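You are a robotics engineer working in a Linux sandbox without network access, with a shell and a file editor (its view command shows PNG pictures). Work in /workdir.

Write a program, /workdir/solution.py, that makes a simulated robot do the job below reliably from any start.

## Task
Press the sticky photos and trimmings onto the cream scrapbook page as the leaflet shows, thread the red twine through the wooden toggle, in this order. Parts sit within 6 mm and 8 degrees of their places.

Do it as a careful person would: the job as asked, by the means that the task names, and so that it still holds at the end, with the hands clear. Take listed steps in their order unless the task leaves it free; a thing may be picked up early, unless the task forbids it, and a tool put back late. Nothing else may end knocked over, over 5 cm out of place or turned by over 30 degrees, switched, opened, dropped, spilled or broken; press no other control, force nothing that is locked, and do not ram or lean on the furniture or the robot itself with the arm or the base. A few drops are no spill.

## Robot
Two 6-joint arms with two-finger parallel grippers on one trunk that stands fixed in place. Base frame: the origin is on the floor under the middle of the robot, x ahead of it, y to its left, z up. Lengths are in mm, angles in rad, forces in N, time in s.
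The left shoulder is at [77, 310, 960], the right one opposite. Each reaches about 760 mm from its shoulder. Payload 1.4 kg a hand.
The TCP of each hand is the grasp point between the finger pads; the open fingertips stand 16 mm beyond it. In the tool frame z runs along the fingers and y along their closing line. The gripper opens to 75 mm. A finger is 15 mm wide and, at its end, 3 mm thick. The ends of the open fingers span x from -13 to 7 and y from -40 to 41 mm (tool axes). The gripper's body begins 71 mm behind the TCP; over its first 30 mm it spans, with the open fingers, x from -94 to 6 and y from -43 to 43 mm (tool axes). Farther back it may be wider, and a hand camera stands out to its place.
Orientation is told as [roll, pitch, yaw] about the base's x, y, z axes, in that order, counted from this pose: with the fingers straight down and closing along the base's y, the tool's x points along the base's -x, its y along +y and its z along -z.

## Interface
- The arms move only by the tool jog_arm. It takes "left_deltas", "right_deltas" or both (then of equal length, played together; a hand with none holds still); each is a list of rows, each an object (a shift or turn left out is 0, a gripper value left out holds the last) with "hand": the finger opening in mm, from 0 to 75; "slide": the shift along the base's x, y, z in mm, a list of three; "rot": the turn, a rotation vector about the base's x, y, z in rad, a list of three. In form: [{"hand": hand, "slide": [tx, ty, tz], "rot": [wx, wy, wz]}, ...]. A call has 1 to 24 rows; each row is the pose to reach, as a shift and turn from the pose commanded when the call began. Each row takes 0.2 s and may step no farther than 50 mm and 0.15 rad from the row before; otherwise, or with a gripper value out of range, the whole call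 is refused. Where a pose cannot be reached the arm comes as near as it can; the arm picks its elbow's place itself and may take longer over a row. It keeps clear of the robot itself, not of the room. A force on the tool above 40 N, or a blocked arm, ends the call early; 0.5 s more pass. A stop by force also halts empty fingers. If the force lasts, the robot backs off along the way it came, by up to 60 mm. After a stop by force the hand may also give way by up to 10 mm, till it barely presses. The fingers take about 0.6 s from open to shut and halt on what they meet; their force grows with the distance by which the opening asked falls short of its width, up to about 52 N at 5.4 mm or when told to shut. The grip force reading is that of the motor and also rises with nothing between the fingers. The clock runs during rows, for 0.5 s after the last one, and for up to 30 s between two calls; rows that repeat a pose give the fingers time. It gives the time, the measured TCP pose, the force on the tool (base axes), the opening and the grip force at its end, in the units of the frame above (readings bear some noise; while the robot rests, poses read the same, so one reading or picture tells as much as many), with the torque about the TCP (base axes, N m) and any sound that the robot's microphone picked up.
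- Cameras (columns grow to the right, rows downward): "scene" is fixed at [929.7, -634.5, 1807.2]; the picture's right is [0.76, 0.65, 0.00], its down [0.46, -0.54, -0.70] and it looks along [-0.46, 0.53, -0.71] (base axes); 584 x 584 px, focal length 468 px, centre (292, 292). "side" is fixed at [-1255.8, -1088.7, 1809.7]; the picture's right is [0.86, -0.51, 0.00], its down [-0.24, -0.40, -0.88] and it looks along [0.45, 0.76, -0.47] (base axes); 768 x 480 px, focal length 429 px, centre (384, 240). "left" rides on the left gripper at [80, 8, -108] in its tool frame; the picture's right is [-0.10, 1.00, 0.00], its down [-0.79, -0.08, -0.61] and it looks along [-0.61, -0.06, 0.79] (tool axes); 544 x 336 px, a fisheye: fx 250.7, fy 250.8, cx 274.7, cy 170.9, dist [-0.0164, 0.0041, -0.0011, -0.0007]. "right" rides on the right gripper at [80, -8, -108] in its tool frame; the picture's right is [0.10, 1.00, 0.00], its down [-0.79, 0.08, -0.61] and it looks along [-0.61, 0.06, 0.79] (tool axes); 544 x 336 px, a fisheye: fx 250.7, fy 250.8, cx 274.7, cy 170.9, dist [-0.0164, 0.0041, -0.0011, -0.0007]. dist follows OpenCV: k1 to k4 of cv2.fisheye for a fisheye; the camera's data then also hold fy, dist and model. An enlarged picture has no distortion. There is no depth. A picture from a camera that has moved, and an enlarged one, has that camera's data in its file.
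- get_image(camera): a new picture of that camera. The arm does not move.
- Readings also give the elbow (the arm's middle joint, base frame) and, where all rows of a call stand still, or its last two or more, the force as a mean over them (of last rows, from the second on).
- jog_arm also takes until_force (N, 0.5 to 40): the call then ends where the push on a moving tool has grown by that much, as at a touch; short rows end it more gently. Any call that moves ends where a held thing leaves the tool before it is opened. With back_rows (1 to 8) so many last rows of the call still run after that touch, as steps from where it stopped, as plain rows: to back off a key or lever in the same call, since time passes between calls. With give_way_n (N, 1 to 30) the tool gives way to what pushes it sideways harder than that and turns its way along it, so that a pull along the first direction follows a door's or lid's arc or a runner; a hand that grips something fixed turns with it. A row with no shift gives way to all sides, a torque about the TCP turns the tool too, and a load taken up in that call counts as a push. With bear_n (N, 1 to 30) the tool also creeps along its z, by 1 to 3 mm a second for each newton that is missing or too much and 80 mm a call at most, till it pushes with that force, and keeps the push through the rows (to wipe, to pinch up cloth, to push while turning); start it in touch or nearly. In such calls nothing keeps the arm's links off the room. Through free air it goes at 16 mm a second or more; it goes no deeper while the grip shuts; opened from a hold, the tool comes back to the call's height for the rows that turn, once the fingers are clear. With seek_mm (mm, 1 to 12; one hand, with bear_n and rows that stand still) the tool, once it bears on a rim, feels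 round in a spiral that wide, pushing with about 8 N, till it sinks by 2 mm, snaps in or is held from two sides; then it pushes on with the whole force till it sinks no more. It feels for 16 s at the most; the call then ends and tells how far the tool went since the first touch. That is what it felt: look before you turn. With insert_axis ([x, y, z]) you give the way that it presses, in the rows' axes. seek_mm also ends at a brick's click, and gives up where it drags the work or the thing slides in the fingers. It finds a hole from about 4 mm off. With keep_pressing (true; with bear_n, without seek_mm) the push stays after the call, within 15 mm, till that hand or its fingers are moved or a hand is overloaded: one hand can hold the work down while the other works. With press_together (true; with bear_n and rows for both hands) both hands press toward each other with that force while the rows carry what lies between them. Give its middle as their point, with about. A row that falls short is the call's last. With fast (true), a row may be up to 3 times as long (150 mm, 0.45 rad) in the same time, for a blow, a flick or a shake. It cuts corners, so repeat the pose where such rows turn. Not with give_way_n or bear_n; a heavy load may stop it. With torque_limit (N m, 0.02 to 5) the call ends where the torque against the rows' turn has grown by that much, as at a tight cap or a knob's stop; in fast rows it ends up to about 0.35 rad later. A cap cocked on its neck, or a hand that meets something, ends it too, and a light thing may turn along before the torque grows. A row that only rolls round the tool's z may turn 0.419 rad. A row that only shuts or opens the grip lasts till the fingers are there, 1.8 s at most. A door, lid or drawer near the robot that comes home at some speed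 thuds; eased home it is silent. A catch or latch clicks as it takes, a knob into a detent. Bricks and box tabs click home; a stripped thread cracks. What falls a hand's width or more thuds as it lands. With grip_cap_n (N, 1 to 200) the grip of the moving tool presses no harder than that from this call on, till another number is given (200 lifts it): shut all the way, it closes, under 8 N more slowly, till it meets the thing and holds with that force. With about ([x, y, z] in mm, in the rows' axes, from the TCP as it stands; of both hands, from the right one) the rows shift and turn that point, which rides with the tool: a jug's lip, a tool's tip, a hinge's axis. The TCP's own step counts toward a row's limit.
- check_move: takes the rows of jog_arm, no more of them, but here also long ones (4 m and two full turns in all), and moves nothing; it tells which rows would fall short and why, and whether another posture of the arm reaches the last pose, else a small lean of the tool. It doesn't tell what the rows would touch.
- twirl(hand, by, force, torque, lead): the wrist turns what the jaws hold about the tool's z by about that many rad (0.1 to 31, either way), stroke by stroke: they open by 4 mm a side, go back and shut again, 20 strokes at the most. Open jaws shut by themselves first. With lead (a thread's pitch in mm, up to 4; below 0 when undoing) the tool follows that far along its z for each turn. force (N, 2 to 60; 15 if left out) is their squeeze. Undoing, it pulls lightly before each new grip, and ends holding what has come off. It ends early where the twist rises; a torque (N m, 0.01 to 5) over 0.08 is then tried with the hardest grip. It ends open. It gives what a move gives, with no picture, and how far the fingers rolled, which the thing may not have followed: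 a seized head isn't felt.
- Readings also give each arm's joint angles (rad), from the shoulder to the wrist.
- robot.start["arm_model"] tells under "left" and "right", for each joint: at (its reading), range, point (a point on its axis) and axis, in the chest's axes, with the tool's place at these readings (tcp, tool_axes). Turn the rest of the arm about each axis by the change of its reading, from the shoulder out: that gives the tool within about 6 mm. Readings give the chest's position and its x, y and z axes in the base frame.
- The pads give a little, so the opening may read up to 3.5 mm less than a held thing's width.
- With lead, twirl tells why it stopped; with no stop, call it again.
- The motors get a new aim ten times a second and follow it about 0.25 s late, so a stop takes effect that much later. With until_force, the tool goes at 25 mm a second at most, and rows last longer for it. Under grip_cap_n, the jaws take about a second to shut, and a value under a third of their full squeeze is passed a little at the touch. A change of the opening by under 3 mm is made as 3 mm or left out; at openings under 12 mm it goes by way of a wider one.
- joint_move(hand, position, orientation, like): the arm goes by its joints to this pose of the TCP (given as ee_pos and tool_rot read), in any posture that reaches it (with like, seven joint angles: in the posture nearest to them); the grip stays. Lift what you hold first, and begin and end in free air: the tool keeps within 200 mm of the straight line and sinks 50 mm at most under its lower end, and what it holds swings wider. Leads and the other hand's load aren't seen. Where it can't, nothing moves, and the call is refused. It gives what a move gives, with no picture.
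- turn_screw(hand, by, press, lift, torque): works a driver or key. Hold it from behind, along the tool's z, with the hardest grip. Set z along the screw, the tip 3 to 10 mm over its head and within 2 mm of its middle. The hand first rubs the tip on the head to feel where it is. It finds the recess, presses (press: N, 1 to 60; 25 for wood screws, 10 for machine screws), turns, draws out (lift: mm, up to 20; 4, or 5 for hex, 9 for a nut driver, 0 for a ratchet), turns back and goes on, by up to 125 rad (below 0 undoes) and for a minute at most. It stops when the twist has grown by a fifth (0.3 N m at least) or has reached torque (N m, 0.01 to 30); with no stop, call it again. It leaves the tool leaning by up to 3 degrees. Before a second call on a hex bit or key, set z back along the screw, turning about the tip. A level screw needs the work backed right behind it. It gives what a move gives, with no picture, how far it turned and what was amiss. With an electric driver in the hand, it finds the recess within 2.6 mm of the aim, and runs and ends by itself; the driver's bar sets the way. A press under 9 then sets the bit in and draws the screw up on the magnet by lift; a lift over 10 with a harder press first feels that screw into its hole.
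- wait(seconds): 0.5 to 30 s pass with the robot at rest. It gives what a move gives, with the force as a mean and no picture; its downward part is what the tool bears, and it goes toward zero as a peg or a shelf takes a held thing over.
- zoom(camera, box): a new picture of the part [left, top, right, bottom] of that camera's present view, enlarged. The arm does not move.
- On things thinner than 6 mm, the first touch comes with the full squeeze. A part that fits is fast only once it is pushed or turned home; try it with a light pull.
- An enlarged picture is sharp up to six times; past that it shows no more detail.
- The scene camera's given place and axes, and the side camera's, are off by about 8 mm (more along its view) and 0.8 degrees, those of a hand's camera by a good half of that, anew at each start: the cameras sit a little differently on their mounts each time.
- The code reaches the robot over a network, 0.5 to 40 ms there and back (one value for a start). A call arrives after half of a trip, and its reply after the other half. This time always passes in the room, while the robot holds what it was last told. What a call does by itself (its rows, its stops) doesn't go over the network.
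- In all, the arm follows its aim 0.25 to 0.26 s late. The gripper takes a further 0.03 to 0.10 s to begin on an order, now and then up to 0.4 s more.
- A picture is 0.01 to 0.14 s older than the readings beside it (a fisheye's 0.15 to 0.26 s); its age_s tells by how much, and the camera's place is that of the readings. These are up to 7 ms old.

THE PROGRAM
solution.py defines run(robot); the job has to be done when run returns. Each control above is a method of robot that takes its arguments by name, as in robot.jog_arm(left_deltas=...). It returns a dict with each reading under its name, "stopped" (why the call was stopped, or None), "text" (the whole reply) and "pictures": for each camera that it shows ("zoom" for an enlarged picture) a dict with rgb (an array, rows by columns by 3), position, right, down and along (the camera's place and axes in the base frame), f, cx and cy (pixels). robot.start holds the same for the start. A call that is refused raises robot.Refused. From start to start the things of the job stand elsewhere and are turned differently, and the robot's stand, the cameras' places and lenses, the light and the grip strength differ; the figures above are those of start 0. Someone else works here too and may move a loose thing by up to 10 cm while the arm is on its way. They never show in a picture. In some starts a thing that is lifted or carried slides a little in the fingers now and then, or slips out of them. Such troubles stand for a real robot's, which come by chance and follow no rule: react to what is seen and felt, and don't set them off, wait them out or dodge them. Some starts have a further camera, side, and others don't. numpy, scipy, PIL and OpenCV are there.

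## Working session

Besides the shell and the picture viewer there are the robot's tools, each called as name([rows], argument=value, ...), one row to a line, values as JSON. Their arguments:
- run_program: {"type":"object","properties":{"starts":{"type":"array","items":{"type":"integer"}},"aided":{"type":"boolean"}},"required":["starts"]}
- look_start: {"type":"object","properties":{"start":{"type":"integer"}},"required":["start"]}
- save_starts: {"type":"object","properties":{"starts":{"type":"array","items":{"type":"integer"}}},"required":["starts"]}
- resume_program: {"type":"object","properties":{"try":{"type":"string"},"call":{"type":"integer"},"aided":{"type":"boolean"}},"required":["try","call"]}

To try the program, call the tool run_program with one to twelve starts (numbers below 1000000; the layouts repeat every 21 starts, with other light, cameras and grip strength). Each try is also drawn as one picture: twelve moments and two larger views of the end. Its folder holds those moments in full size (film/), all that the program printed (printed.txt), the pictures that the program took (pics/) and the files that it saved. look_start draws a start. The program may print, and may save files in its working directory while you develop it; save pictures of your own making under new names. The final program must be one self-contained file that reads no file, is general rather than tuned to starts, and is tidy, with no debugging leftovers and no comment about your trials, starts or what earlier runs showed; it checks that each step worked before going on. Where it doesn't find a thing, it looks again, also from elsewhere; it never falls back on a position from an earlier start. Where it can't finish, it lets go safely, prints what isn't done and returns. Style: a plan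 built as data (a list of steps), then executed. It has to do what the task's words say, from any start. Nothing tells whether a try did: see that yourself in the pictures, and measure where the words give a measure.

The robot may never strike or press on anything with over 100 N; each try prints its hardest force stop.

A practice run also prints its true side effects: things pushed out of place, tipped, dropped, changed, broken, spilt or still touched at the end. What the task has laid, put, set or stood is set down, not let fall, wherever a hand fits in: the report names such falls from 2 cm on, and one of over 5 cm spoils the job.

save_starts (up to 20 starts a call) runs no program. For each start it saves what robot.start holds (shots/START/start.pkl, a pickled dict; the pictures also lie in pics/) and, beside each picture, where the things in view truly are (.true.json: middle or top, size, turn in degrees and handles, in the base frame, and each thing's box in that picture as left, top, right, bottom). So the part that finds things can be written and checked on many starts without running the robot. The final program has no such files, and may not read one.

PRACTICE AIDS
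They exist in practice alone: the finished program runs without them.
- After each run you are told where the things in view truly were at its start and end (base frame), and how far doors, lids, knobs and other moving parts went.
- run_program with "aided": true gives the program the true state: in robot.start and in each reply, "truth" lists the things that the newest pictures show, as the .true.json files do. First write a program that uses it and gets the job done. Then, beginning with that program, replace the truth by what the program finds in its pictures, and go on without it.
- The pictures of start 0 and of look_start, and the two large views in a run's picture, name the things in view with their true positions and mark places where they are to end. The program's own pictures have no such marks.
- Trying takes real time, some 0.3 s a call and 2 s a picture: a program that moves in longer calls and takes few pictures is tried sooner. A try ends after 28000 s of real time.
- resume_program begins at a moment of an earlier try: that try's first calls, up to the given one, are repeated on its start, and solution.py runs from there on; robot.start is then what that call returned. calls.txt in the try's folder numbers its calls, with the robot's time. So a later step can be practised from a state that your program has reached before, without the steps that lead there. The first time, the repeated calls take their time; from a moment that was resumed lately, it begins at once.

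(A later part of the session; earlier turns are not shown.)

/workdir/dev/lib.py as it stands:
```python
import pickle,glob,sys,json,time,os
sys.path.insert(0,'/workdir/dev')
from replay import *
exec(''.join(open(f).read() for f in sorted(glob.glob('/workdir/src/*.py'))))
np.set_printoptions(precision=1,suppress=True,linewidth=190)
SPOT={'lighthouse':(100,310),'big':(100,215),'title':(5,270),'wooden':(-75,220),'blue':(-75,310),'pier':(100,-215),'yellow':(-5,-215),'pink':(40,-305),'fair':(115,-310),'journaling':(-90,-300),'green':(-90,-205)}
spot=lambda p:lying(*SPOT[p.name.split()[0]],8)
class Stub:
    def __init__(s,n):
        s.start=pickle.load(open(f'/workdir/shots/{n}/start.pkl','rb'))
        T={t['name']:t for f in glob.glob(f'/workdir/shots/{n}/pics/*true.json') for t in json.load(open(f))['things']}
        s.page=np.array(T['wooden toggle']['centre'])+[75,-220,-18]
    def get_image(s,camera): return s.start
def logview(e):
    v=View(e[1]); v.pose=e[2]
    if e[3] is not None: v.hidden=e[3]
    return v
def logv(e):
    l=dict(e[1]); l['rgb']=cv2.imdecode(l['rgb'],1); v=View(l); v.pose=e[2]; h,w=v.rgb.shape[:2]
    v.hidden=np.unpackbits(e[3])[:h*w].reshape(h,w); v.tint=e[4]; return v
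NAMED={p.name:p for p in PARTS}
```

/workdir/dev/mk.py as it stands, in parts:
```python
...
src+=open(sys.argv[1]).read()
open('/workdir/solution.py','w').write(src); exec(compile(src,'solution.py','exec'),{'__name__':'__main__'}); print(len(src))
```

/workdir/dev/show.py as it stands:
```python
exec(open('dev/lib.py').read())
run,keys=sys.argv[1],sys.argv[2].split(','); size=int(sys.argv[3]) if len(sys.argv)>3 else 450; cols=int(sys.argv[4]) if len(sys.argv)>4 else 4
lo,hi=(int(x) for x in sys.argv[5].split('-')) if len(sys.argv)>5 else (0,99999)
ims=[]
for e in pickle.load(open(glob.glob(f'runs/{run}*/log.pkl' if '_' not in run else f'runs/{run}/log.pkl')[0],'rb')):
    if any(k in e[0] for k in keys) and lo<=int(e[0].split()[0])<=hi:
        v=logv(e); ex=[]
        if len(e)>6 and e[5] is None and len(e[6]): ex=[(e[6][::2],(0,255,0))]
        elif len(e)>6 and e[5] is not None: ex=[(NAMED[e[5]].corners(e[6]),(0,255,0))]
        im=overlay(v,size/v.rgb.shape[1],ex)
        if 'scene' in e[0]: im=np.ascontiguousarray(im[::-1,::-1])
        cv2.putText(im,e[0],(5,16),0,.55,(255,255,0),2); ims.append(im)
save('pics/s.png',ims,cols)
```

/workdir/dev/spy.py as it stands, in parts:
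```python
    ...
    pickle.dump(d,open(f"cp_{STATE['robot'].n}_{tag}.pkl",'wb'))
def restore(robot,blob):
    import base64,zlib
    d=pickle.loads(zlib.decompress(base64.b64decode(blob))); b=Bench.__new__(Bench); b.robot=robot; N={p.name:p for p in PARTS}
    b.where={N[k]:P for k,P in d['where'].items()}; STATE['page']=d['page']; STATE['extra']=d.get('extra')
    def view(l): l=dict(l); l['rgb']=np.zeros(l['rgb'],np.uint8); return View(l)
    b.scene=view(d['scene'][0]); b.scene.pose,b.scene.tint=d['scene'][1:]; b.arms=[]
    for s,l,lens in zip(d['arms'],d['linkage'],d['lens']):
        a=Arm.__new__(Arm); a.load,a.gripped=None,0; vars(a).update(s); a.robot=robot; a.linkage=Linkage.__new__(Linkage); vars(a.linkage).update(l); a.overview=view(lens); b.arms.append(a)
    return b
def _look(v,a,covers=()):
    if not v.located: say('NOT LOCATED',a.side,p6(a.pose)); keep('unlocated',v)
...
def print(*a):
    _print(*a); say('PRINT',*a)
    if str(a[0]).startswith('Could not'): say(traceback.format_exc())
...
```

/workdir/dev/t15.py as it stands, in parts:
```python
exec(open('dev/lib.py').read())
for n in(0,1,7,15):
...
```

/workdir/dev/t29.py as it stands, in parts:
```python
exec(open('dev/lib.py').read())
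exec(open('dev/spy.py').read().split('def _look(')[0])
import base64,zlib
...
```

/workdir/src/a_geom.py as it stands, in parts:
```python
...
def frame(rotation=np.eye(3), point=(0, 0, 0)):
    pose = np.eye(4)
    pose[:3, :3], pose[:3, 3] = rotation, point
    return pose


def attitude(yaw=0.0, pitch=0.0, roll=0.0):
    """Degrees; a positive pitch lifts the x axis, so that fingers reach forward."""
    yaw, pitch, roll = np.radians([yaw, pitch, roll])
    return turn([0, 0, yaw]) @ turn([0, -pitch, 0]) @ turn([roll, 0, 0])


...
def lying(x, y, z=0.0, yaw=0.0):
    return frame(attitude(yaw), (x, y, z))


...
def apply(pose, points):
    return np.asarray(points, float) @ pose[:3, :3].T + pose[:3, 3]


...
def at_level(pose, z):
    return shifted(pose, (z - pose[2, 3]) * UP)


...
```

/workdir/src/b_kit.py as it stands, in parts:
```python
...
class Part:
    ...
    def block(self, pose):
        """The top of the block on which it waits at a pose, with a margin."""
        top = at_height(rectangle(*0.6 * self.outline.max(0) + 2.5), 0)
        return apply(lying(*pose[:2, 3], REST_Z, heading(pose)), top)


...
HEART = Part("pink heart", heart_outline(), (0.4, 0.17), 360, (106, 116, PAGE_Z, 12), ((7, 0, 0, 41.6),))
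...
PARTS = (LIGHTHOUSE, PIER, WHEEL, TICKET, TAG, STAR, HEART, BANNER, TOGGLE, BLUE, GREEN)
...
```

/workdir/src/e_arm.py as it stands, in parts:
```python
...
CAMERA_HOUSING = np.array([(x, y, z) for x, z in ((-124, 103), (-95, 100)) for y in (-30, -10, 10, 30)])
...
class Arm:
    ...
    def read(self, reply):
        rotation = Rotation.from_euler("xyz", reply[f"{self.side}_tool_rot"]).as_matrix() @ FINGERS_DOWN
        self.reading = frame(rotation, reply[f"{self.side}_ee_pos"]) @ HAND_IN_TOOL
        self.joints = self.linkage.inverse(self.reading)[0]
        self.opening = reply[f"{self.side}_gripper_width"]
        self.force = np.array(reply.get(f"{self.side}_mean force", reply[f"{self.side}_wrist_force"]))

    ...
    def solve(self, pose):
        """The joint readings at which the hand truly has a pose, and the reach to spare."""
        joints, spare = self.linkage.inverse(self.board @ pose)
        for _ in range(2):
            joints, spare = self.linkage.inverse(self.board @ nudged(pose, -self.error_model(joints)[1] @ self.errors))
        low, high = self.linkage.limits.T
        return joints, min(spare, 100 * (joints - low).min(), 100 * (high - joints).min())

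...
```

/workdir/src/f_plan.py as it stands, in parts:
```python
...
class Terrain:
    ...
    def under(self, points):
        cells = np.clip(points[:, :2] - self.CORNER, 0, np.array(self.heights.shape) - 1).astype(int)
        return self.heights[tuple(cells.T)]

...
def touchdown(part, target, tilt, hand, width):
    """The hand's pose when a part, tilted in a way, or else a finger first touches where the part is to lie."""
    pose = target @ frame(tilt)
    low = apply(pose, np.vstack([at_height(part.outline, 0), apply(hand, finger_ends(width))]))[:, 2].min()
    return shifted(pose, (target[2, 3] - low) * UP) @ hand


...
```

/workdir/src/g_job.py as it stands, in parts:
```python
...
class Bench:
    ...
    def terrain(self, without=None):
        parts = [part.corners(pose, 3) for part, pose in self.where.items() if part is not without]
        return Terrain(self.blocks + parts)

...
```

run_program(starts=[9,17,8,10,11,12,13,14,16,18,19,28], aided=true)

```text
start 9: the program ran to its end; ended at 723 s after 670 calls; force stops 0; side effects: none; picture: runs/035_start9/film.png
truly, at the start (base frame, mm): big wheel photo middle [545.0, 145.0, 766.0], turned -90.0 degrees; pier photo middle [545.0, -285.0, 766.0], turned -90.0 degrees; lighthouse photo middle [545.0, 240.0, 766.0], turned -90.0 degrees; title banner middle [450.0, 200.0, 766.0], turned -90.0 degrees; journaling tag middle [355.0, -370.0, 766.0], turned -90.0 degrees; fair ticket middle [560.0, -380.0, 766.0], turned -90.0 degrees; pink heart middle [484.0, -375.0, 766.0], turned -90.0 degrees; yellow star middle [442.0, -285.0, 766.0], turned -90.0 degrees; stitched green button middle [355.0, -275.0, 766.0], turned -90.0 degrees; stitched blue button middle [370.0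, 240.0, 766.0], turned -90.0 degrees; wooden toggle middle [370.0, 150.0, 772.0], turned -90.0 degrees; red twine middle [562.0, 412.0, 745.0]; scrapbook page middle [445.0, -70.0, 755.0], turned -90.0 degrees; black project board middle [445.0, -70.0, 751.0], turned -90.0 degrees
truly, at the end (base frame, mm): big wheel photo middle [459.0, 20.0, 759.0], turned -84.0 degrees; pier photo middle [466.0, -71.0, 760.0], turned -90.0 degrees; lighthouse photo middle [459.0, -161.0, 759.0], turned -96.0 degrees; title banner middle [551.0, -69.0, 759.0], turned -90.0 degrees; journaling tag middle [362.0, -158.0, 759.0], turned -98.0 degrees; fair ticket middle [383.0, -72.0, 759.0], turned -98.0 degrees; pink heart middle [550.0, 45.0, 759.0], turned -78.0 degrees; yellow star middle [554.0, -186.0, 759.0], turned -90.0 degrees; stitched green button middle [333.0, -72.0, 760.0], turned -90.0 degrees; stitched blue button middle [358.0, -175.0, 767.0], turned -95.0 degrees; wooden toggle middle [365.0, 17.0, 766.0], turned -90.0 degrees; red twine middle [396.0, 45.0, 762.0]
The page is finished and the twine is threaded.

start 17: the program ran to its end; ended at 759 s after 709 calls; force stops 0; side effects: none; picture: runs/035_start17/film.png
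truly, at the start (base frame, mm): big wheel photo middle [495.0, 95.0, 766.0], turned -90.0 degrees; pier photo middle [495.0, -335.0, 766.0], turned -90.0 degrees; lighthouse photo middle [495.0, 190.0, 766.0], turned -90.0 degrees; title banner middle [400.0, 150.0, 766.0], turned -90.0 degrees; journaling tag middle [305.0, -420.0, 766.0], turned -90.0 degrees; fair ticket middle [510.0, -430.0, 766.0], turned -90.0 degrees; pink heart middle [434.0, -425.0, 766.0], turned -90.0 degrees; yellow star middle [393.0, -335.0, 766.0], turned -90.0 degrees; stitched green button middle [305.0, -325.0, 766.0], turned -90.0 degrees; stitched blue button middle [320.0, 190.0, 766.0], turned -90.0 degrees; wooden toggle middle [320.0, 100.0, 772.0], turned -90.0 degrees; red twine middle [512.0, 362.0, 745.0]; scrapbook page middle [395.0, -120.0, 755.0], turned -90.0 degrees; black project board middle [395.0, -120.0, 751.0], turned -90.0 degrees
truly, at the end (base frame, mm): big wheel photo middle [411.0, -30.0, 759.0], turned -84.0 degrees; pier photo middle [418.0, -120.0, 759.0], turned -90.0 degrees; lighthouse photo middle [409.0, -212.0, 759.0], turned -96.0 degrees; title banner middle [502.0, -119.0, 759.0], turned -90.0 degrees; journaling tag middle [310.0, -208.0, 759.0], turned -98.0 degrees; fair ticket middle [332.0, -123.0, 759.0], turned -98.0 degrees; pink heart middle [500.0, -7.0, 760.0], turned -78.0 degrees; yellow star middle [503.0, -237.0, 759.0], turned -90.0 degrees; stitched green button middle [284.0, -120.0, 760.0], turned -90.0 degrees; stitched blue button middle [308.0, -225.0, 767.0], turned -93.0 degrees; wooden toggle middle [313.0, -33.0, 766.0], turned -90.0 degrees; red twine middle [341.0, -10.0, 763.0]; scrapbook page middle [395.0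, -120.0, 755.0], turned -90.0 degrees; black project board middle [395.0, -120.0, 751.0], turned -90.0 degrees
The page is finished and the twine is threaded.

start 8: the program ran to its end; ended at 731 s after 677 calls; force stops 0; side effects: none; picture: runs/035_start8/film.png
truly, at the start (base frame, mm): big wheel photo middle [545.0, 145.0, 766.0], turned -90.0 degrees; pier photo middle [545.0, -285.0, 766.0], turned -90.0 degrees; lighthouse photo middle [545.0, 240.0, 766.0], turned -90.0 degrees; title banner middle [450.0, 200.0, 766.0], turned -90.0 degrees; journaling tag middle [355.0, -370.0, 766.0], turned -90.0 degrees; fair ticket middle [560.0, -380.0, 766.0], turned -90.0 degrees; pink heart middle [484.0, -375.0, 766.0], turned -90.0 degrees; yellow star middle [442.0, -285.0, 766.0], turned -90.0 degrees; stitched green button middle [355.0, -275.0, 766.0], turned -90.0 degrees; stitched blue button middle [370.0, 240.0, 766.0], turned -90.0 degrees; wooden toggle middle [370.0, 150.0, 772.0], turned -90.0 degrees; red twine middle [562.0, 412.0, 745.0]
truly, at the end (base frame, mm): big wheel photo middle [461.0, 21.0, 759.0], turned -84.0 degrees; pier photo middle [467.0, -70.0, 759.0], turned -90.0 degrees; lighthouse photo middle [459.0, -161.0, 759.0], turned -96.0 degrees; title banner middle [551.0, -70.0, 759.0], turned -90.0 degrees; journaling tag middle [362.0, -158.0, 760.0], turned -98.0 degrees; fair ticket middle [381.0, -70.0, 759.0], turned -98.0 degrees; pink heart middle [552.0, 47.0, 759.0], turned -78.0 degrees; yellow star middle [555.0, -185.0, 759.0], turned -90.0 degrees; stitched green button middle [334.0, -70.0, 760.0], turned -90.0 degrees; stitched blue button middle [357.0, -177.0, 767.0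], turned -94.0 degrees; wooden toggle middle [365.0, 18.0, 766.0], turned -90.0 degrees; red twine middle [393.0, 45.0, 762.0]; scrapbook page middle [445.0, -70.0, 755.0], turned -90.0 degrees
The page is finished and the twine is threaded.

start 10: the program ran to its end; ended at 625 s after 566 calls; force stops 0; side effects: none; picture: runs/035_start10/film.png
truly, at the start (base frame, mm): big wheel photo middle [545.0, 145.0, 766.0], turned -90.0 degrees; pier photo middle [545.0, -285.0, 766.0], turned -90.0 degrees; lighthouse photo middle [545.0, 240.0, 766.0], turned -90.0 degrees; title banner middle [450.0, 200.0, 766.0], turned -90.0 degrees; journaling tag middle [355.0, -370.0, 766.0], turned -90.0 degrees; fair ticket middle [560.0, -380.0, 766.0], turned -90.0 degrees; pink heart middle [484.0, -375.0, 766.0], turned -90.0 degrees; yellow star middle [442.0, -285.0, 766.0], turned -90.0 degrees; stitched green button middle [355.0, -275.0, 766.0], turned -90.0 degrees; stitched blue button middle [370.0, 240.0, 766.0], turned -90.0 degrees; wooden toggle middle [370.0, 150.0, 772.0], turned -90.0 degrees; red twine middle [562.0, 412.0, 745.0]; scrapbook page middle [445.0, -70.0, 755.0], turned -90.0 degrees; black project board middle [445.0, -70.0, 751.0], turned -90.0 degrees; page leaflet middle [734.0, -77.0, 873.0], turned -91.0 degrees
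truly, at the end (base frame, mm): big wheel photo middle [459.0, 22.0, 759.0], turned -84.0 degrees; pier photo middle [467.0, -71.0, 759.0], turned -90.0 degrees; lighthouse photo middle [459.0, -163.0, 759.0], turned -96.0 degrees; title banner middle [551.0, -70.0, 759.0], turned -90.0 degrees; journaling tag middle [359.0, -158.0, 760.0], turned -98.0 degrees; fair ticket middle [383.0, -71.0, 759.0], turned -98.0 degrees; pink heart middle [552.0, 46.0, 760.0], turned -78.0 degrees; yellow star middle [553.0, -186.0, 759.0], turned -90.0 degrees; stitched green button middle [355.0, -275.0, 766.0], turned -90.0 degrees; stitched blue button middle [358.0, -176.0, 767.0], turned -94.0 degrees; wooden toggle middle [364.0, 17.0, 766.0], turned -90.0 degrees; red twine middle [562.0, 412.0, 745.0]
Could not press the blue button onto the page: no hand can bring the blue button to its place
Could not press the blue button onto the page: no hand can bring the blue button to its place
Could not press the blue button onto the page: no hand can bring the blue button to its place
Not done: press the blue button onto the page; press the green button onto the page; check the page before threading; take the twine; put the twine's tip through the toggle; feed the twine through the toggle; check the finished page; check the twine; take the hands away

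start 11: the program ran to its end; ended at 934 s after 885 calls; force stops 0; side effects: none; picture: runs/035_start11/film.png
truly, at the start (base frame, mm): big wheel photo middle [595.0, 95.0, 766.0], turned -90.0 degrees; pier photo middle [595.0, -335.0, 766.0], turned -90.0 degrees; lighthouse photo middle [595.0, 190.0, 766.0], turned -90.0 degrees; title banner middle [500.0, 150.0, 766.0], turned -90.0 degrees; journaling tag middle [405.0, -420.0, 766.0], turned -90.0 degrees; fair ticket middle [610.0, -430.0, 766.0], turned -90.0 degrees; pink heart middle [534.0, -425.0, 766.0], turned -90.0 degrees; yellow star middle [492.0, -335.0, 766.0], turned -90.0 degrees; stitched green button middle [405.0, -325.0, 766.0], turned -90.0 degrees; stitched blue button middle [420.0, 190.0, 766.0], turned -90.0 degrees; wooden toggle middle [420.0, 100.0, 772.0], turned -90.0 degrees; red twine middle [612.0, 362.0, 745.0]
truly, at the end (base frame, mm): big wheel photo middle [509.0, -29.0, 759.0], turned -84.0 degrees; pier photo middle [518.0, -120.0, 759.0], turned -90.0 degrees; lighthouse photo middle [510.0, -212.0, 759.0], turned -96.0 degrees; title banner middle [600.0, -121.0, 759.0], turned -90.0 degrees; journaling tag middle [412.0, -209.0, 760.0], turned -98.0 degrees; fair ticket middle [433.0, -122.0, 760.0], turned -98.0 degrees; pink heart middle [602.0, -4.0, 760.0], turned -78.0 degrees; yellow star middle [605.0, -235.0, 760.0], turned -90.0 degrees; stitched green button middle [383.0, -120.0, 760.0], turned -90.0 degrees; stitched blue button middle [410.0, -224.0, 767.0], turned -95.0 degrees; wooden toggle middle [415.0, -32.0, 766.0], turned -90.0 degrees; red twine middle [448.0, -9.0, 763.0]; scrapbook page middle [495.0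, -120.0, 755.0], turned -90.0 degrees; black project board middle [495.0, -120.0, 751.0], turned -90.0 degrees
The page is finished and the twine is threaded.

start 12: the program ran to its end; ended at 854 s after 799 calls; force stops 0; side effects: none; picture: runs/035_start12/film.png
truly, at the start (base frame, mm): big wheel photo middle [595.0, 45.0, 766.0], turned -90.0 degrees; pier photo middle [595.0, -385.0, 766.0], turned -90.0 degrees; lighthouse photo middle [595.0, 140.0, 766.0], turned -90.0 degrees; title banner middle [500.0, 100.0, 766.0], turned -90.0 degrees; journaling tag middle [405.0, -470.0, 766.0], turned -90.0 degrees; fair ticket middle [610.0, -480.0, 766.0], turned -90.0 degrees; pink heart middle [534.0, -475.0, 766.0], turned -90.0 degrees; yellow star middle [492.0, -385.0, 766.0], turned -90.0 degrees; stitched green button middle [405.0, -375.0, 766.0], turned -90.0 degrees; stitched blue button middle [420.0, 140.0, 766.0], turned -90.0 degrees; wooden toggle middle [420.0, 50.0, 772.0], turned -90.0 degrees; red twine middle [612.0, 312.0, 745.0]; scrapbook page middle [495.0, -170.0, 755.0], turned -90.0 degrees; black project board middle [495.0, -170.0, 751.0], turned -90.0 degrees
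truly, at the end (base frame, mm): big wheel photo middle [509.0, -80.0, 759.0], turned -84.0 degrees; pier photo middle [518.0, -170.0, 759.0], turned -90.0 degrees; lighthouse photo middle [508.0, -263.0, 759.0], turned -96.0 degrees; title banner middle [602.0, -171.0, 759.0], turned -90.0 degrees; journaling tag middle [409.0, -259.0, 759.0], turned -98.0 degrees; fair ticket middle [431.0, -173.0, 760.0], turned -99.0 degrees; pink heart middle [601.0, -54.0, 759.0], turned -78.0 degrees; yellow star middle [604.0, -287.0, 759.0], turned -90.0 degrees; stitched green button middle [383.0, -170.0, 760.0], turned -89.0 degrees; stitched blue button middle [410.0, -277.0, 767.0], turned -95.0 degrees; wooden toggle middle [415.0, -81.0, 766.0], turned -90.0 degrees; red twine middle [447.0, -57.0, 764.0]; scrapbook page middle [495.0, -170.0, 755.0], turned -90.0 degrees; black project board middle [495.0, -170.0, 751.0], turned -90.0 degrees
The page is finished and the twine is threaded.

start 13: the program ran to its end; ended at 787 s after 734 calls; force stops 0; side effects: none; picture: runs/035_start13/film.png
truly, at the start (base frame, mm): big wheel photo middle [545.0, 145.0, 766.0], turned -90.0 degrees; pier photo middle [545.0, -285.0, 766.0], turned -90.0 degrees; lighthouse photo middle [545.0, 240.0, 766.0], turned -90.0 degrees; title banner middle [450.0, 200.0, 766.0], turned -90.0 degrees; journaling tag middle [355.0, -370.0, 766.0], turned -90.0 degrees; fair ticket middle [560.0, -380.0, 766.0], turned -90.0 degrees; pink heart middle [484.0, -375.0, 766.0], turned -90.0 degrees; yellow star middle [442.0, -285.0, 766.0], turned -90.0 degrees; stitched green button middle [355.0, -275.0, 766.0], turned -90.0 degrees; stitched blue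 button middle [370.0, 240.0, 766.0], turned -90.0 degrees; wooden toggle middle [370.0, 150.0, 772.0], turned -90.0 degrees; red twine middle [562.0, 412.0, 745.0]; scrapbook page middle [445.0, -70.0, 755.0], turned -90.0 degrees; black project board middle [445.0, -70.0, 751.0], turned -90.0 degrees
truly, at the end (base frame, mm): big wheel photo middle [461.0, 20.0, 759.0], turned -84.0 degrees; pier photo middle [468.0, -71.0, 759.0], turned -90.0 degrees; lighthouse photo middle [460.0, -164.0, 759.0], turned -96.0 degrees; title banner middle [551.0, -72.0, 759.0], turned -90.0 degrees; journaling tag middle [362.0, -158.0, 759.0], turned -98.0 degrees; fair ticket middle [382.0, -70.0, 759.0], turned -98.0 degrees; pink heart middle [552.0, 47.0, 759.0], turned -78.0 degrees; yellow star middle [555.0, -186.0, 760.0], turned -90.0 degrees; stitched green button middle [333.0, -71.0, 760.0], turned -89.0 degrees; stitched blue button middle [358.0, -175.0, 767.0], turned -95.0 degrees; wooden toggle middle [365.0, 17.0, 766.0], turned -90.0 degrees; red twine middle [404.0, 49.0, 762.0]; scrapbook page middle [445.0, -70.0, 755.0], turned -90.0 degrees
The page is finished and the twine is threaded.

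start 14: the program ran to its end; ended at 882 s after 855 calls; force stops 0; side effects: none; picture: runs/035_start14/film.png
truly, at the start (base frame, mm): big wheel photo middle [595.0, 45.0, 766.0], turned -90.0 degrees; pier photo middle [595.0, -385.0, 766.0], turned -90.0 degrees; lighthouse photo middle [595.0, 140.0, 766.0], turned -90.0 degrees; title banner middle [500.0, 100.0, 766.0], turned -90.0 degrees; journaling tag middle [405.0, -470.0, 766.0], turned -90.0 degrees; fair ticket middle [610.0, -480.0, 766.0], turned -90.0 degrees; pink heart middle [534.0, -475.0, 766.0], turned -90.0 degrees; yellow star middle [492.0, -385.0, 766.0], turned -90.0 degrees; stitched green button middle [405.0, -375.0, 766.0], turned -90.0 degrees; stitched blue button middle [420.0, 140.0, 766.0], turned -90.0 degrees; wooden toggle middle [420.0, 50.0, 772.0], turned -90.0 degrees; red twine middle [612.0, 312.0, 745.0]
truly, at the end (base frame, mm): big wheel photo middle [509.0, -79.0, 759.0], turned -84.0 degrees; pier photo middle [516.0, -171.0, 759.0], turned -89.0 degrees; lighthouse photo middle [510.0, -262.0, 759.0], turned -96.0 degrees; title banner middle [602.0, -170.0, 759.0], turned -90.0 degrees; journaling tag middle [411.0, -258.0, 760.0], turned -98.0 degrees; fair ticket middle [432.0, -173.0, 760.0], turned -98.0 degrees; pink heart middle [602.0, -54.0, 759.0], turned -78.0 degrees; yellow star middle [606.0, -286.0, 759.0], turned -90.0 degrees; stitched green button middle [382.0, -171.0, 760.0], turned -89.0 degrees; stitched blue button middle [411.0, -275.0, 767.0], turned -93.0 degrees; wooden toggle middle [414.0, -82.0, 766.0], turned -90.0 degrees; red twine middle [451.0, -55.0, 762.0]; scrapbook page middle [495.0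, -170.0, 755.0], turned -90.0 degrees; black project board middle [495.0, -170.0, 751.0], turned -90.0 degrees
The page is finished and the twine is threaded.

start 16: the program ran to its end; ended at 501 s after 436 calls; force stops 0; side effects: none; picture: runs/035_start16/film.png
truly, at the start (base frame, mm): big wheel photo middle [595.0, 95.0, 766.0], turned -90.0 degrees; pier photo middle [595.0, -335.0, 766.0], turned -90.0 degrees; lighthouse photo middle [595.0, 190.0, 766.0], turned -90.0 degrees; title banner middle [500.0, 150.0, 766.0], turned -90.0 degrees; journaling tag middle [405.0, -420.0, 766.0], turned -90.0 degrees; fair ticket middle [610.0, -430.0, 766.0], turned -90.0 degrees; pink heart middle [534.0, -425.0, 766.0], turned -90.0 degrees; yellow star middle [492.0, -335.0, 766.0], turned -90.0 degrees; stitched green button middle [405.0, -325.0, 766.0], turned -90.0 degrees; stitched blue button middle [420.0, 190.0, 766.0], turned -90.0 degrees; wooden toggle middle [420.0, 100.0, 772.0], turned -90.0 degrees; red twine middle [612.0, 362.0, 745.0]
truly, at the end (base frame, mm): big wheel photo middle [509.0, -29.0, 759.0], turned -84.0 degrees; pier photo middle [518.0, -118.0, 759.0], turned -90.0 degrees; lighthouse photo middle [510.0, -213.0, 759.0], turned -96.0 degrees; title banner middle [500.0, 150.0, 766.0], turned -90.0 degrees; journaling tag middle [409.0, -208.0, 760.0], turned -98.0 degrees; fair ticket middle [434.0, -121.0, 759.0], turned -98.0 degrees; pink heart middle [534.0, -425.0, 766.0], turned -90.0 degrees; yellow star middle [605.0, -236.0, 759.0], turned -90.0 degrees; stitched green button middle [405.0, -325.0, 766.0], turned -90.0 degrees; stitched blue button middle [420.0, 190.0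, 766.0], turned -90.0 degrees; wooden toggle middle [420.0, 100.0, 772.0], turned -90.0 degrees; red twine middle [612.0, 362.0, 745.0]; scrapbook page middle [495.0, -120.0, 755.0], turned -90.0 degrees; black project board middle [495.0, -120.0, 751.0], turned -90.0 degrees
Could not press the pink heart onto the page: no hand can bring the pink heart to its place
Could not press the pink heart onto the page: no hand can bring the pink heart to its place
Could not press the pink heart onto the page: no hand can bring the pink heart to its place
Not done: press the pink heart onto the page; press the title banner onto the page; press the wooden toggle onto the page; press the blue button onto the page; press the green button onto the page; check the page before threading; take the twine; put the twine's tip through the toggle; feed the twine through the toggle; check the finished page; check the twine; take the hands away

start 18: the program ran to its end; ended at 937 s after 879 calls; force stops 0; side effects: none; picture: runs/035_start18/film.png
truly, at the start (base frame, mm): big wheel photo middle [595.0, 95.0, 766.0], turned -90.0 degrees; pier photo middle [595.0, -335.0, 766.0], turned -90.0 degrees; lighthouse photo middle [595.0, 190.0, 766.0], turned -90.0 degrees; title banner middle [500.0, 150.0, 766.0], turned -90.0 degrees; journaling tag middle [405.0, -420.0, 766.0], turned -90.0 degrees; fair ticket middle [610.0, -430.0, 766.0], turned -90.0 degrees; pink heart middle [534.0, -425.0, 766.0], turned -90.0 degrees; yellow star middle [492.0, -335.0, 766.0], turned -90.0 degrees; stitched green button middle [405.0, -325.0, 766.0], turned -90.0 degrees; stitched blue button middle [420.0, 190.0, 766.0], turned -90.0 degrees; wooden toggle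 middle [420.0, 100.0, 772.0], turned -90.0 degrees; red twine middle [612.0, 362.0, 745.0]
truly, at the end (base frame, mm): big wheel photo middle [510.0, -28.0, 759.0], turned -84.0 degrees; pier photo middle [517.0, -120.0, 759.0], turned -90.0 degrees; lighthouse photo middle [508.0, -212.0, 759.0], turned -96.0 degrees; title banner middle [601.0, -119.0, 759.0], turned -90.0 degrees; journaling tag middle [413.0, -207.0, 760.0], turned -98.0 degrees; fair ticket middle [434.0, -123.0, 759.0], turned -98.0 degrees; pink heart middle [604.0, -3.0, 759.0], turned -78.0 degrees; yellow star middle [604.0, -235.0, 759.0], turned -90.0 degrees; stitched green button middle [383.0, -121.0, 760.0], turned -90.0 degrees; stitched blue button middle [409.0, -224.0, 767.0], turned -94.0 degrees; wooden toggle middle [414.0, -33.0, 766.0], turned -90.0 degrees; red twine middle [446.0, -12.0, 764.0]; scrapbook page middle [495.0, -120.0, 755.0], turned -90.0 degrees; black project board middle [495.0, -120.0, 751.0], turned -90.0 degrees
Could not press the pink heart onto the page: no hand can bring the pink heart to its place
The page is finished and the twine is threaded.

start 19: the program ran to its end; ended at 798 s after 731 calls; force stops 0; side effects: none; picture: runs/035_start19/film.png
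truly, at the start (base frame, mm): big wheel photo middle [545.0, 45.0, 766.0], turned -90.0 degrees; pier photo middle [545.0, -385.0, 766.0], turned -90.0 degrees; lighthouse photo middle [545.0, 140.0, 766.0], turned -90.0 degrees; title banner middle [450.0, 100.0, 766.0], turned -90.0 degrees; journaling tag middle [355.0, -470.0, 766.0], turned -90.0 degrees; fair ticket middle [560.0, -480.0, 766.0], turned -90.0 degrees; pink heart middle [484.0, -475.0, 766.0], turned -90.0 degrees; yellow star middle [442.0, -385.0, 766.0], turned -90.0 degrees; stitched green button middle [355.0, -375.0, 766.0], turned -90.0 degrees; stitched blue button middle [370.0, 140.0, 766.0], turned -90.0 degrees; wooden toggle middle [370.0, 50.0, 772.0], turned -90.0 degrees; red twine middle [562.0, 312.0, 745.0]; scrapbook page middle [445.0, -170.0, 755.0], turned -90.0 degrees; black project board middle [445.0, -170.0, 751.0], turned -90.0 degrees
truly, at the end (base frame, mm): big wheel photo middle [459.0, -79.0, 759.0], turned -84.0 degrees; pier photo middle [467.0, -171.0, 759.0], turned -90.0 degrees; lighthouse photo middle [459.0, -262.0, 760.0], turned -96.0 degrees; title banner middle [552.0, -171.0, 759.0], turned -90.0 degrees; journaling tag middle [360.0, -259.0, 759.0], turned -98.0 degrees; fair ticket middle [383.0, -172.0, 760.0], turned -98.0 degrees; pink heart middle [552.0, -54.0, 759.0], turned -78.0 degrees; yellow star middle [554.0, -286.0, 759.0], turned -90.0 degrees; stitched green button middle [334.0, -170.0, 760.0], turned -89.0 degrees; stitched blue button middle [360.0, -275.0, 767.0], turned -94.0 degrees; wooden toggle middle [365.0, -83.0, 766.0], turned -90.0 degrees; red twine middle [394.0, -61.0, 763.0]; scrapbook page middle [445.0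, -170.0, 755.0], turned -90.0 degrees; black project board middle [445.0, -170.0, 751.0], turned -90.0 degrees
The page is finished and the twine is threaded.

start 28: the program ran to its end; ended at 735 s after 699 calls; force stops 0; side effects: none; picture: runs/035_start28/film.png
truly, at the start (base frame, mm): big wheel photo middle [495.0, -5.0, 766.0], turned -90.0 degrees; pier photo middle [495.0, -435.0, 766.0], turned -90.0 degrees; lighthouse photo middle [495.0, 90.0, 766.0], turned -90.0 degrees; title banner middle [400.0, 50.0, 766.0], turned -90.0 degrees; journaling tag middle [305.0, -520.0, 766.0], turned -90.0 degrees; fair ticket middle [510.0, -530.0, 766.0], turned -90.0 degrees; pink heart middle [434.0, -525.0, 766.0], turned -90.0 degrees; yellow star middle [392.0, -435.0, 766.0], turned -90.0 degrees; stitched green button middle [305.0, -425.0, 766.0], turned -90.0 degrees; stitched blue button middle [320.0, 90.0, 766.0], turned -90.0 degrees; wooden toggle middle [320.0, 0.0, 772.0], turned -90.0 degrees; red twine middle [512.0, 262.0, 745.0]; scrapbook page middle [395.0, -220.0, 755.0], turned -90.0 degrees; black project board middle [395.0, -220.0, 751.0], turned -90.0 degrees; page leaflet middle [717.0, -197.0, 873.0], turned -100.0 degrees
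truly, at the end (base frame, mm): big wheel photo middle [409.0, -127.0, 759.0], turned -84.0 degrees; pier photo middle [418.0, -219.0, 760.0], turned -90.0 degrees; lighthouse photo middle [408.0, -313.0, 759.0], turned -96.0 degrees; title banner middle [502.0, -219.0, 759.0], turned -90.0 degrees; journaling tag middle [308.0, -307.0, 759.0], turned -99.0 degrees; fair ticket middle [333.0, -223.0, 759.0], turned -97.0 degrees; pink heart middle [499.0, -102.0, 759.0], turned -77.0 degrees; yellow star middle [503.0, -336.0, 760.0], turned -90.0 degrees; stitched green button middle [281.0, -221.0, 760.0], turned -89.0 degrees; stitched blue button middle [307.0, -325.0, 767.0], turned -94.0 degrees; wooden toggle middle [316.0, -132.0, 766.0], turned -90.0 degrees; red twine middle [345.0, -109.0, 763.0]; scrapbook page middle [394.0, -220.0, 755.0], turned -90.0 degrees; black project board middle [395.0, -220.0, 751.0], turned -90.0 degrees
The page is finished and the twine is threaded.
```

```bash
cd /workdir; for n in 9 17 8 10 11 12 13 14 16 18 19 28; do echo "== $n"; grep -h "STOP\|PRINT\|SOUND\|pick False\|set False\|NOT LOC\|None\|see False\|inserted False\|lined False" runs/035_start$n/trace.txt | grep -v "true None\|Traceback" | cut -c1-170 | head -12; done
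```

```text
== 9
 670   723 PRINT The page is finished and the twine is threaded.
== 17
 438   474   pick False open 54.2 miss [-1.8 10.1 27. ]
 482   516   rest wooden toggle None true [-82.  87.  12.   0.   0.]
 709   759 PRINT The page is finished and the twine is threaded.
== 8
 677   731 PRINT The page is finished and the twine is threaded.
== 10
 140   164 STOP jog_arm stopped in row 8 (left hand): the held thing left the tool; the commanded pose is now the measured one
 140   164   set False open 37.5
 476   523   pick False open 54.2 miss [-8.1 19.3 24.8]
 565   611 PRINT Could not press the blue button onto the page: no hand can bring the blue button to its place
 565   611 PRINT Could not press the blue button onto the page: no hand can bring the blue button to its place
 565   611 PRINT Could not press the blue button onto the page: no hand can bring the blue button to its place
 566   625 PRINT Not done: press the blue button onto the page; press the green button onto the page; check the page before threading; take the twine; put the twine's tip
== 11
 885   934 PRINT The page is finished and the twine is threaded.
== 12
 227   258 STOP jog_arm stopped in row 3 (right hand): the held thing left the tool; the commanded pose is now the measured one
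 227   258   set False open 22.9
 482   515 STOP jog_arm stopped in row 9 (right hand): the held thing left the tool; the commanded pose is now the measured one
 482   515   set False open 0.0
 790   842   rest pink heart None true [106. 116.   5.  12.   0.]
 799   854 PRINT The page is finished and the twine is threaded.
== 13
 734   787 PRINT The page is finished and the twine is threaded.
== 14
 855   882 PRINT The page is finished and the twine is threaded.
== 16
 151   173   pick False open 68.1 miss [-13.5   5.9  34.1]
 273   304   pick False open 67.9 miss [-9.3 -0.6 31.7]
 435   468 PRINT Could not press the pink heart onto the page: no hand can bring the pink heart to its place
 435   468 PRINT Could not press the pink heart onto the page: no hand can bring the pink heart to its place
 435   468 PRINT Could not press the pink heart onto the page: no hand can bring the pink heart to its place
 436   501 PRINT Not done: press the pink heart onto the page; press the title banner onto the page; press the wooden toggle onto the page; press the blue button onto the
== 18
 455   477 PRINT Could not press the pink heart onto the page: no hand can bring the pink heart to its place
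 502   541 NOT LOCATED left [-116.1   57.4   37.   -90.5    5. ]
 879   937 PRINT The page is finished and the twine is threaded.
== 19
 731   798 PRINT The page is finished and the twine is threaded.
== 28
 549   575   rest blue button None true [ -88. -105.   13.   -4.    0.]
 699   735 PRINT The page is finished and the twine is threaded.
```

```bash
cd /workdir; f(){ awk -v lo=$2 -v hi=$3 '$1>=lo && $1<=hi && $1 ~ /^[0-9]+$/' runs/035_start$1/trace.txt | grep -v Traceback | cut -c1-175; echo; }; f 10 136 165; f 10 470 565; f 16 145 160; f 16 268 282; f 16 385 435; f 18 405 470
```

```text
 138   160   pick True open 53.6 miss [ 0.9 -0.2  3.2]
 140   164 STOP jog_arm stopped in row 8 (left hand): the held thing left the tool; the commanded pose is now the measured one
 140   164   set False open 37.5
 147   173   spot big wheel photo 1.52 [ 43.3 138.4   6.    3.6   0.3]
 151   176   rest big wheel photo [ 45.8 138.    2.1   4.1   0.2] true [ 45. 138.   5.   4.   0.]
 151   176 route big wheel photo left hand [0.3 0.  1.4 0.  5. ] to [14. 92.  2.  6.  0.] lean 0
 155   179   rest big wheel photo [ 45.5 138.3   2.4   4.    0.1] true [ 45. 138.   5.   4.   0.]
 160   186   pick True open 53.6 miss [ 1.1 -0.3  0.1]
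 165   190   held big wheel photo [15.2 93.8 16.   5.9  0.4] moved [-0.5 -0.7  0.1  0.2  0.  -0.2] true [15. 93. 19.  6.  1.]

 471   515   rest title banner [106.2   0.9   2.   -0.    0.1] true [106.   0.   5.   0.   0.]
 471   515 DONE title banner off [ 0.2  0.9  0.  -0.   0.1] true [0. 0. 3. 0. 0.]
 471   515 route wooden toggle left hand [0. 0. 6. 0. 0.] to [-80.  88.   2.   0.   0.] lean 0
 476   523   rest wooden toggle [-74.5 220.3   8.    0.2   0. ] true [-75. 220.  18.   0.   0.]
 476   523   pick False open 54.2 miss [-8.1 19.3 24.8]
 476   523 route wooden toggle left hand [0. 0. 6. 0. 0.] to [-80.  88.   2.   0.   0.] lean 0
 480   525   rest wooden toggle [-74.6 220.6   8.    0.    0.1] true [-75. 220.  18.   0.   0.]
 485   532   pick True open 39.7 miss [-1.   0.3 -2.6]
 491   537   held wooden toggle [-78.7  87.8  19.2  -0.1   1.5] moved [ 0.2  0.   0.5  0.3 -1.3  0.1] true [-80.  87.  29.   0.   0.]
 495   540   held wooden toggle [-82.   86.3   7.6  -0.5   0.6] moved [-0.2 -0.   0.5 -0.4 -0.5 -0.2] true [-83.  86.  17.  -1.   1.]
 505   550   set True open 51.8
 509   553   rest wooden toggle [-80.2  88.1   1.9  -0.    0.1] true [-81.  87.  12.   0.   0.]
 519   566   push True left [-80.7  88.7  21.2 -40.7   0.3] F [ 1.7 -1.2 15.5]
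 523   568   rest wooden toggle [-80.   87.5   2.    0.2   0. ] true [-81.  87.  12.   0.   0.]
 523   568 DONE wooden toggle off [-0.  -0.5 -0.   0.2  0. ] true [-1. -1. 10.  0.  0.]
 523   568 route blue button left hand [  1.1  -0.5   3.1 -25.   25. ] to [ -86.4 -104.8    9.    -4.     0. ] lean 0
 528   573   rest blue button [-75.2 310.5   8.   -0.3   0. ] true [-75. 310.  12.   0.   0.]
 533   579   pick True open 23.2 miss [-2.   0.2 -1.9]
 538   587   held blue button [ -87.1 -105.7   32.1   -4.3    0.9] moved [-0.5 -0.7  0.   0.1 -0.9 -0. ] true [ -87. -107.   36.   -4.    0.]
 554   601   held blue button [ -88.6 -107.2   14.7   -4.3    0.4] moved [-0.1 -0.1  0.  -0.3  0.2  0. ] true [ -88. -108.   19.   -4.    1.]
 560   608   set True open 35.3
 565   611   rest blue button [ -77.4 -110.6    1.2   -6.4    6.3] true [ -87. -106.   13.   -4.    0.]
 565   611 PRINT Could not press the blue button onto the page: no hand can bring the blue button to its place
 565   611 PRINT Could not press the blue button onto the page: no hand can bring the blue button to its place
 565   611 PRINT Could not press the blue button onto the page: no hand can bring the blue button to its place

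 147   170   rest lighthouse photo [ 15.2 -93.2   2.   -6.    0.1] true [ 15. -93.   5.  -6.   0.]
 147   170 DONE lighthouse photo off [ 1.2 -1.2  0.   0.   0.1] true [ 1. -1.  3.  0.  0.]
 147   170 route pier photo right hand [ 0.8  0.   2.3  0.  15. ] to [22.  0.  2.  0.  0.] lean 0
 151   173   rest pier photo [ 100.3 -214.7    8.4   -0.     0.2] true [ 100. -215.   12.    0.    0.]
 151   173   pick False open 68.1 miss [-13.5   5.9  34.1]
 151   173 route pier photo right hand [ 1.   0.   2.7  0.  20. ] to [22.  0.  2.  0.  0.] lean 0
 156   176   rest pier photo [ 100.  -214.7    8.3   -0.2    0. ] true [ 100. -215.   12.    0.    0.]

 269   300   rest big wheel photo [14.5 91.7  2.   5.9  0.2] true [14. 91.  5.  6.  0.]
 269   300 DONE big wheel photo off [ 0.5 -0.3  0.  -0.1  0.2] true [ 0. -1.  3. -0.  0.]
 269   300 route fair ticket right hand [ 1.3  0.   3.1  0.  25. ] to [-62.  -2.   2.  -8.   0.] lean 0
 273   304   rest fair ticket [ 115.8 -309.5    8.     0.5    0.1] true [ 115. -310.   12.    0.    0.]
 273   304   pick False open 67.9 miss [-9.3 -0.6 31.7]
 273   304 route fair ticket right hand [ 1.3  0.   3.1  0.  25. ] to [-62.  -2.   2.  -8.   0.] lean 0
 277   307   rest fair ticket [ 115.5 -309.7    8.1   -0.8    0. ] true [ 115. -310.   12.    0.    0.]

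 389   423   pick True open 44.7 miss [-0.5  0.  -0.9]
 395   429   held yellow star [ 105.3 -118.    21.4    0.4    0.5] moved [-0.6 -0.   0.4  0.  -0.   0.1] true [ 108. -118.   24.    0.    0.]
 407   439   held yellow star [ 105.5 -116.     5.7    0.     0.1] moved [ 0.   0.  -0.1  0.   0.  -0. ] true [ 108. -116.    9.    0.    0.]
 412   445   set True open 56.7
 416   448   rest yellow star [ 108.2 -115.4    2.2    0.     0.1] true [ 110. -116.    5.    0.    0.]
 431   465   push True right [ 111.4 -114.3    8.2    5.5   20. ] F [-2.8 -0.5 16.4]
 435   468   rest yellow star [ 108.4 -115.5    2.2    0.     0.1] true [ 110. -116.    5.    0.    0.]
 435   468 DONE yellow star off [2.4 0.5 0.2 0.  0.1] true [4. 0. 3. 0. 0.]
 435   468 PRINT Could not press the pink heart onto the page: no hand can bring the pink heart to its place
 435   468 PRINT Could not press the pink heart onto the page: no hand can bring the pink heart to its place
 435   468 PRINT Could not press the pink heart onto the page: no hand can bring the pink heart to its place

 414   436   push True right [ 113.8 -113.2    6.9    7.6   19.8] F [-1.3 -0.5 15.5]
 418   439   rest yellow star [ 107.1 -114.8    2.1    0.1    0.1] true [ 109. -115.    5.    0.    0.]
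 418   439 DONE yellow star off [1.1 1.2 0.1 0.1 0.1] true [3. 1. 3. 0. 0.]
 418   439 route pink heart right hand [ 8.7  0.   3.9  0.  35. ] to [106. 116.   2.  12.   0.] lean 0
 423   444   rest pink heart [  39.9 -304.7    8.     0.1    0. ] true [  39. -305.   12.    0.    0.]
 433   455   pick True open 40.8 miss [1.6 0.  0.2]
 438   463   held pink heart [104.8 114.8  24.2  12.3   0.8] moved [-1.1 -0.1  1.1 -0.  -0.5  0. ] true [105. 115.  27.  12.   0.]
 447   470   held pink heart [105.  115.6   8.   12.1   0.3] moved [-1.  -0.2  0.5  0.   0.2 -0.1] true [106. 116.  10.  12.   1.]
 451   475   set True open 52.9
 455   477   rest pink heart [109.7 116.9   2.   11.8   0. ] true [109. 117.   5.  12.   0.]
 455   477 PRINT Could not press the pink heart onto the page: no hand can bring the pink heart to its place
```

```bash
cd /workdir; f(){ awk -v lo=$2 -v hi=$3 '$1>=lo && $1<=hi && $1 ~ /^[0-9]+$/' runs/035_start$1/trace.txt | grep -v Traceback | cut -c1-150; echo; }; f 17 478 500; f 28 549 553 | grep blue; f 12 225 245; f 12 480 505; grep -h "spot wooden" runs/035_start1[07]/trace.txt | head -3;  python dev/show.py 035_start10 "rest blue" 600 3 520-570; cp pics/s.png pics/s1.png; python dev/show.py 035_start17 "rest wood" 600 3 482-482; python - <<'E'
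import cv2,numpy as np
a,b=cv2.imread('pics/s1.png'),cv2.imread('pics/s.png'); cv2.imwrite('pics/s.png',np.hstack([a[:,:1200],b[:,:600]]))
E
```

```text
 482   516   rest wooden toggle None true [-82.  87.  12.   0.   0.]
 486   524   spot wooden toggle 1.82 [-81.7  87.7   1.2  -1.    1.3]
 490   527   rest wooden toggle [-82.4  87.3   2.   -0.8   0. ] true [-82.  87.  12.   0.   0.]
 500   538   push True right [-82.   88.4  20.9  47.7   0. ] F [ 0.4  0.3 14.5]

 549   575   rest blue button None true [ -88. -105.   13.   -4.    0.]
 553   578   rest blue button [ -88.4 -104.9    9.2   -3.5    0. ] true [ -88. -105.   13.   -4.    0.]
 226   255   pick True open 53.3 miss [1.  0.3 1.9]
 227   258 STOP jog_arm stopped in row 3 (right hand): the held thing left the tool; the commanded pose is now the measured one
 227   258   set False open 22.9
 232   263   spot fair ticket 1.94 [ 115.3 -308.7    7.6   -0.7    1. ]
 236   266   rest fair ticket [ 114.4 -308.2    8.1   -0.8    0.1] true [ 114. -308.   11.   -1.    0.]
 236   266 route fair ticket right hand [ 1.3  0.   3.1  0.  25. ] to [-62.  -2.   2.  -8.   0.] lean 0
 240   269   rest fair ticket [ 114.2 -308.1    8.1   -0.2    0.1] true [ 114. -308.   11.   -1.    0.]

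 480   510   pick True open 33.3 miss [ 0.3 -0.2 -0.2]
 482   515 STOP jog_arm stopped in row 9 (right hand): the held thing left the tool; the commanded pose is now the measured one
 482   515   set False open 0.0
 488   523   spot title banner 1.66 [ 34.2 196.4   6.3   1.9   1.4]
 493   531   rest title banner [ 38.2 200.8   0.1   2.9   0.1] true [ 37. 200.   5.   2.   1.]
 493   531 route title banner right hand [  0.  -23.3   3.9  90.   35. ] to [106.   0.   2.   0.   0.] lean 5
 499   542   rest title banner [ 36.8 202.5   0.    2.5   0. ] true [ 37. 200.   5.   2.   1.]
 504   549   pick True open 33.3 miss [0.6 1.1 0.2]

   5     4   spot wooden toggle 1.79 [-78.2 237.2   0.9   1.6   0.5]
   5     5   spot wooden toggle 1.54 [-76.  229.9   6.8   1.7   0.5]
 486   524   spot wooden toggle 1.82 [-81.7  87.7   1.2  -1.    1.3]
```

View /workdir/pics/s.png

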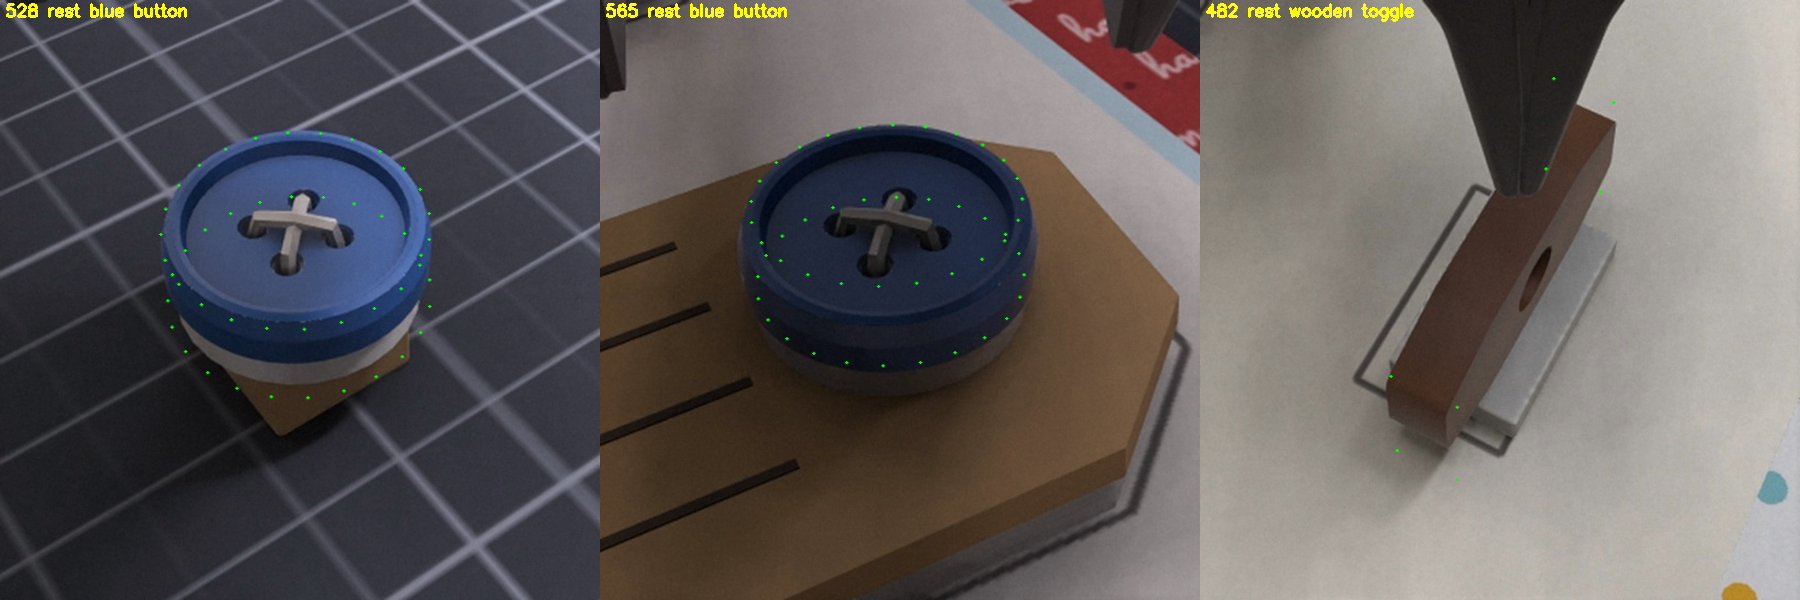

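```bash
cd /workdir; cat > dev/t35.py <<'E'
exec(open('dev/lib.py').read())
import base64,zlib
src=open('dev/spy.py').read(); STATE={}; exec(src[src.index('def restore'):src.index('def _look(')])
def load(p): 
    b=restore(None,base64.b64encode(zlib.compress(open(glob.glob(p)[0],'rb').read()))); b.blocks=[q.block(spot(q)) for q in PARTS]; return b
if __name__=='__main__':
  for run in('16','18','11','12','14'):
    b=load(f'runs/035_start{run}/cp_*yellow*'); T=b.terrain(HEART); print(run)
    for pitch in(25,30,35,38):
        s=np.sin(np.radians(pitch)); hand=lying(7,0,1)@frame(attitude(pitch=pitch),(3*s,0,5*s)); e=touchdown(HEART,HEART.target,np.eye(3),hand,41.6)
        h=apply(e,CAMERA_HOUSING); print('  ',pitch,'housing',(h[:,2]-T.under(h)).min().round(1),[(a.side,round(a.solve(e)[1]),round(a.solve(at_level(e,42))[1])) for a in b.arms])
E
python dev/t35.py
```

```text
16
   25 housing 44.1 [('left', -46, -51), ('right', -30, -35)]
   30 housing 30.7 [('left', -30, -34), ('right', -9, -14)]
   35 housing 17.1 [('left', -14, -18), ('right', 13, 8)]
   38 housing 8.9 [('left', -5, -9), ('right', 25, 21)]
18
   25 housing 44.1 [('left', -49, -54), ('right', -24, -29)]
   30 housing 30.7 [('left', -32, -37), ('right', -3, -7)]
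   35 housing 17.1 [('left', -16, -21), ('right', 16, 12)]
   38 housing 8.9 [('left', -7, -11), ('right', 27, 24)]
11
   25 housing 44.1 [('left', -67, -72), ('right', -19, -24)]
   30 housing 30.7 [('left', -50, -55), ('right', 2, -2)]
   35 housing 17.1 [('left', -34, -38), ('right', 22, 18)]
   38 housing 8.9 [('left', -24, -28), ('right', 34, 30)]
12
   25 housing 44.1 [('left', -77, -82), ('right', -1, -6)]
   30 housing 30.7 [('left', -61, -66), ('right', 21, 16)]
   35 housing 17.1 [('left', -46, -51), ('right', 41, 37)]
   38 housing 8.9 [('left', -38, -41), ('right', 54, 50)]
14
   25 housing 44.1 [('left', -73, -77), ('right', -6, -11)]
   30 housing 30.7 [('left', -57, -62), ('right', 15, 10)]
   35 housing 17.1 [('left', -42, -46), ('right', 35, 31)]
   38 housing 8.9 [('left', -34, -37), ('right', 47, 43)]
```

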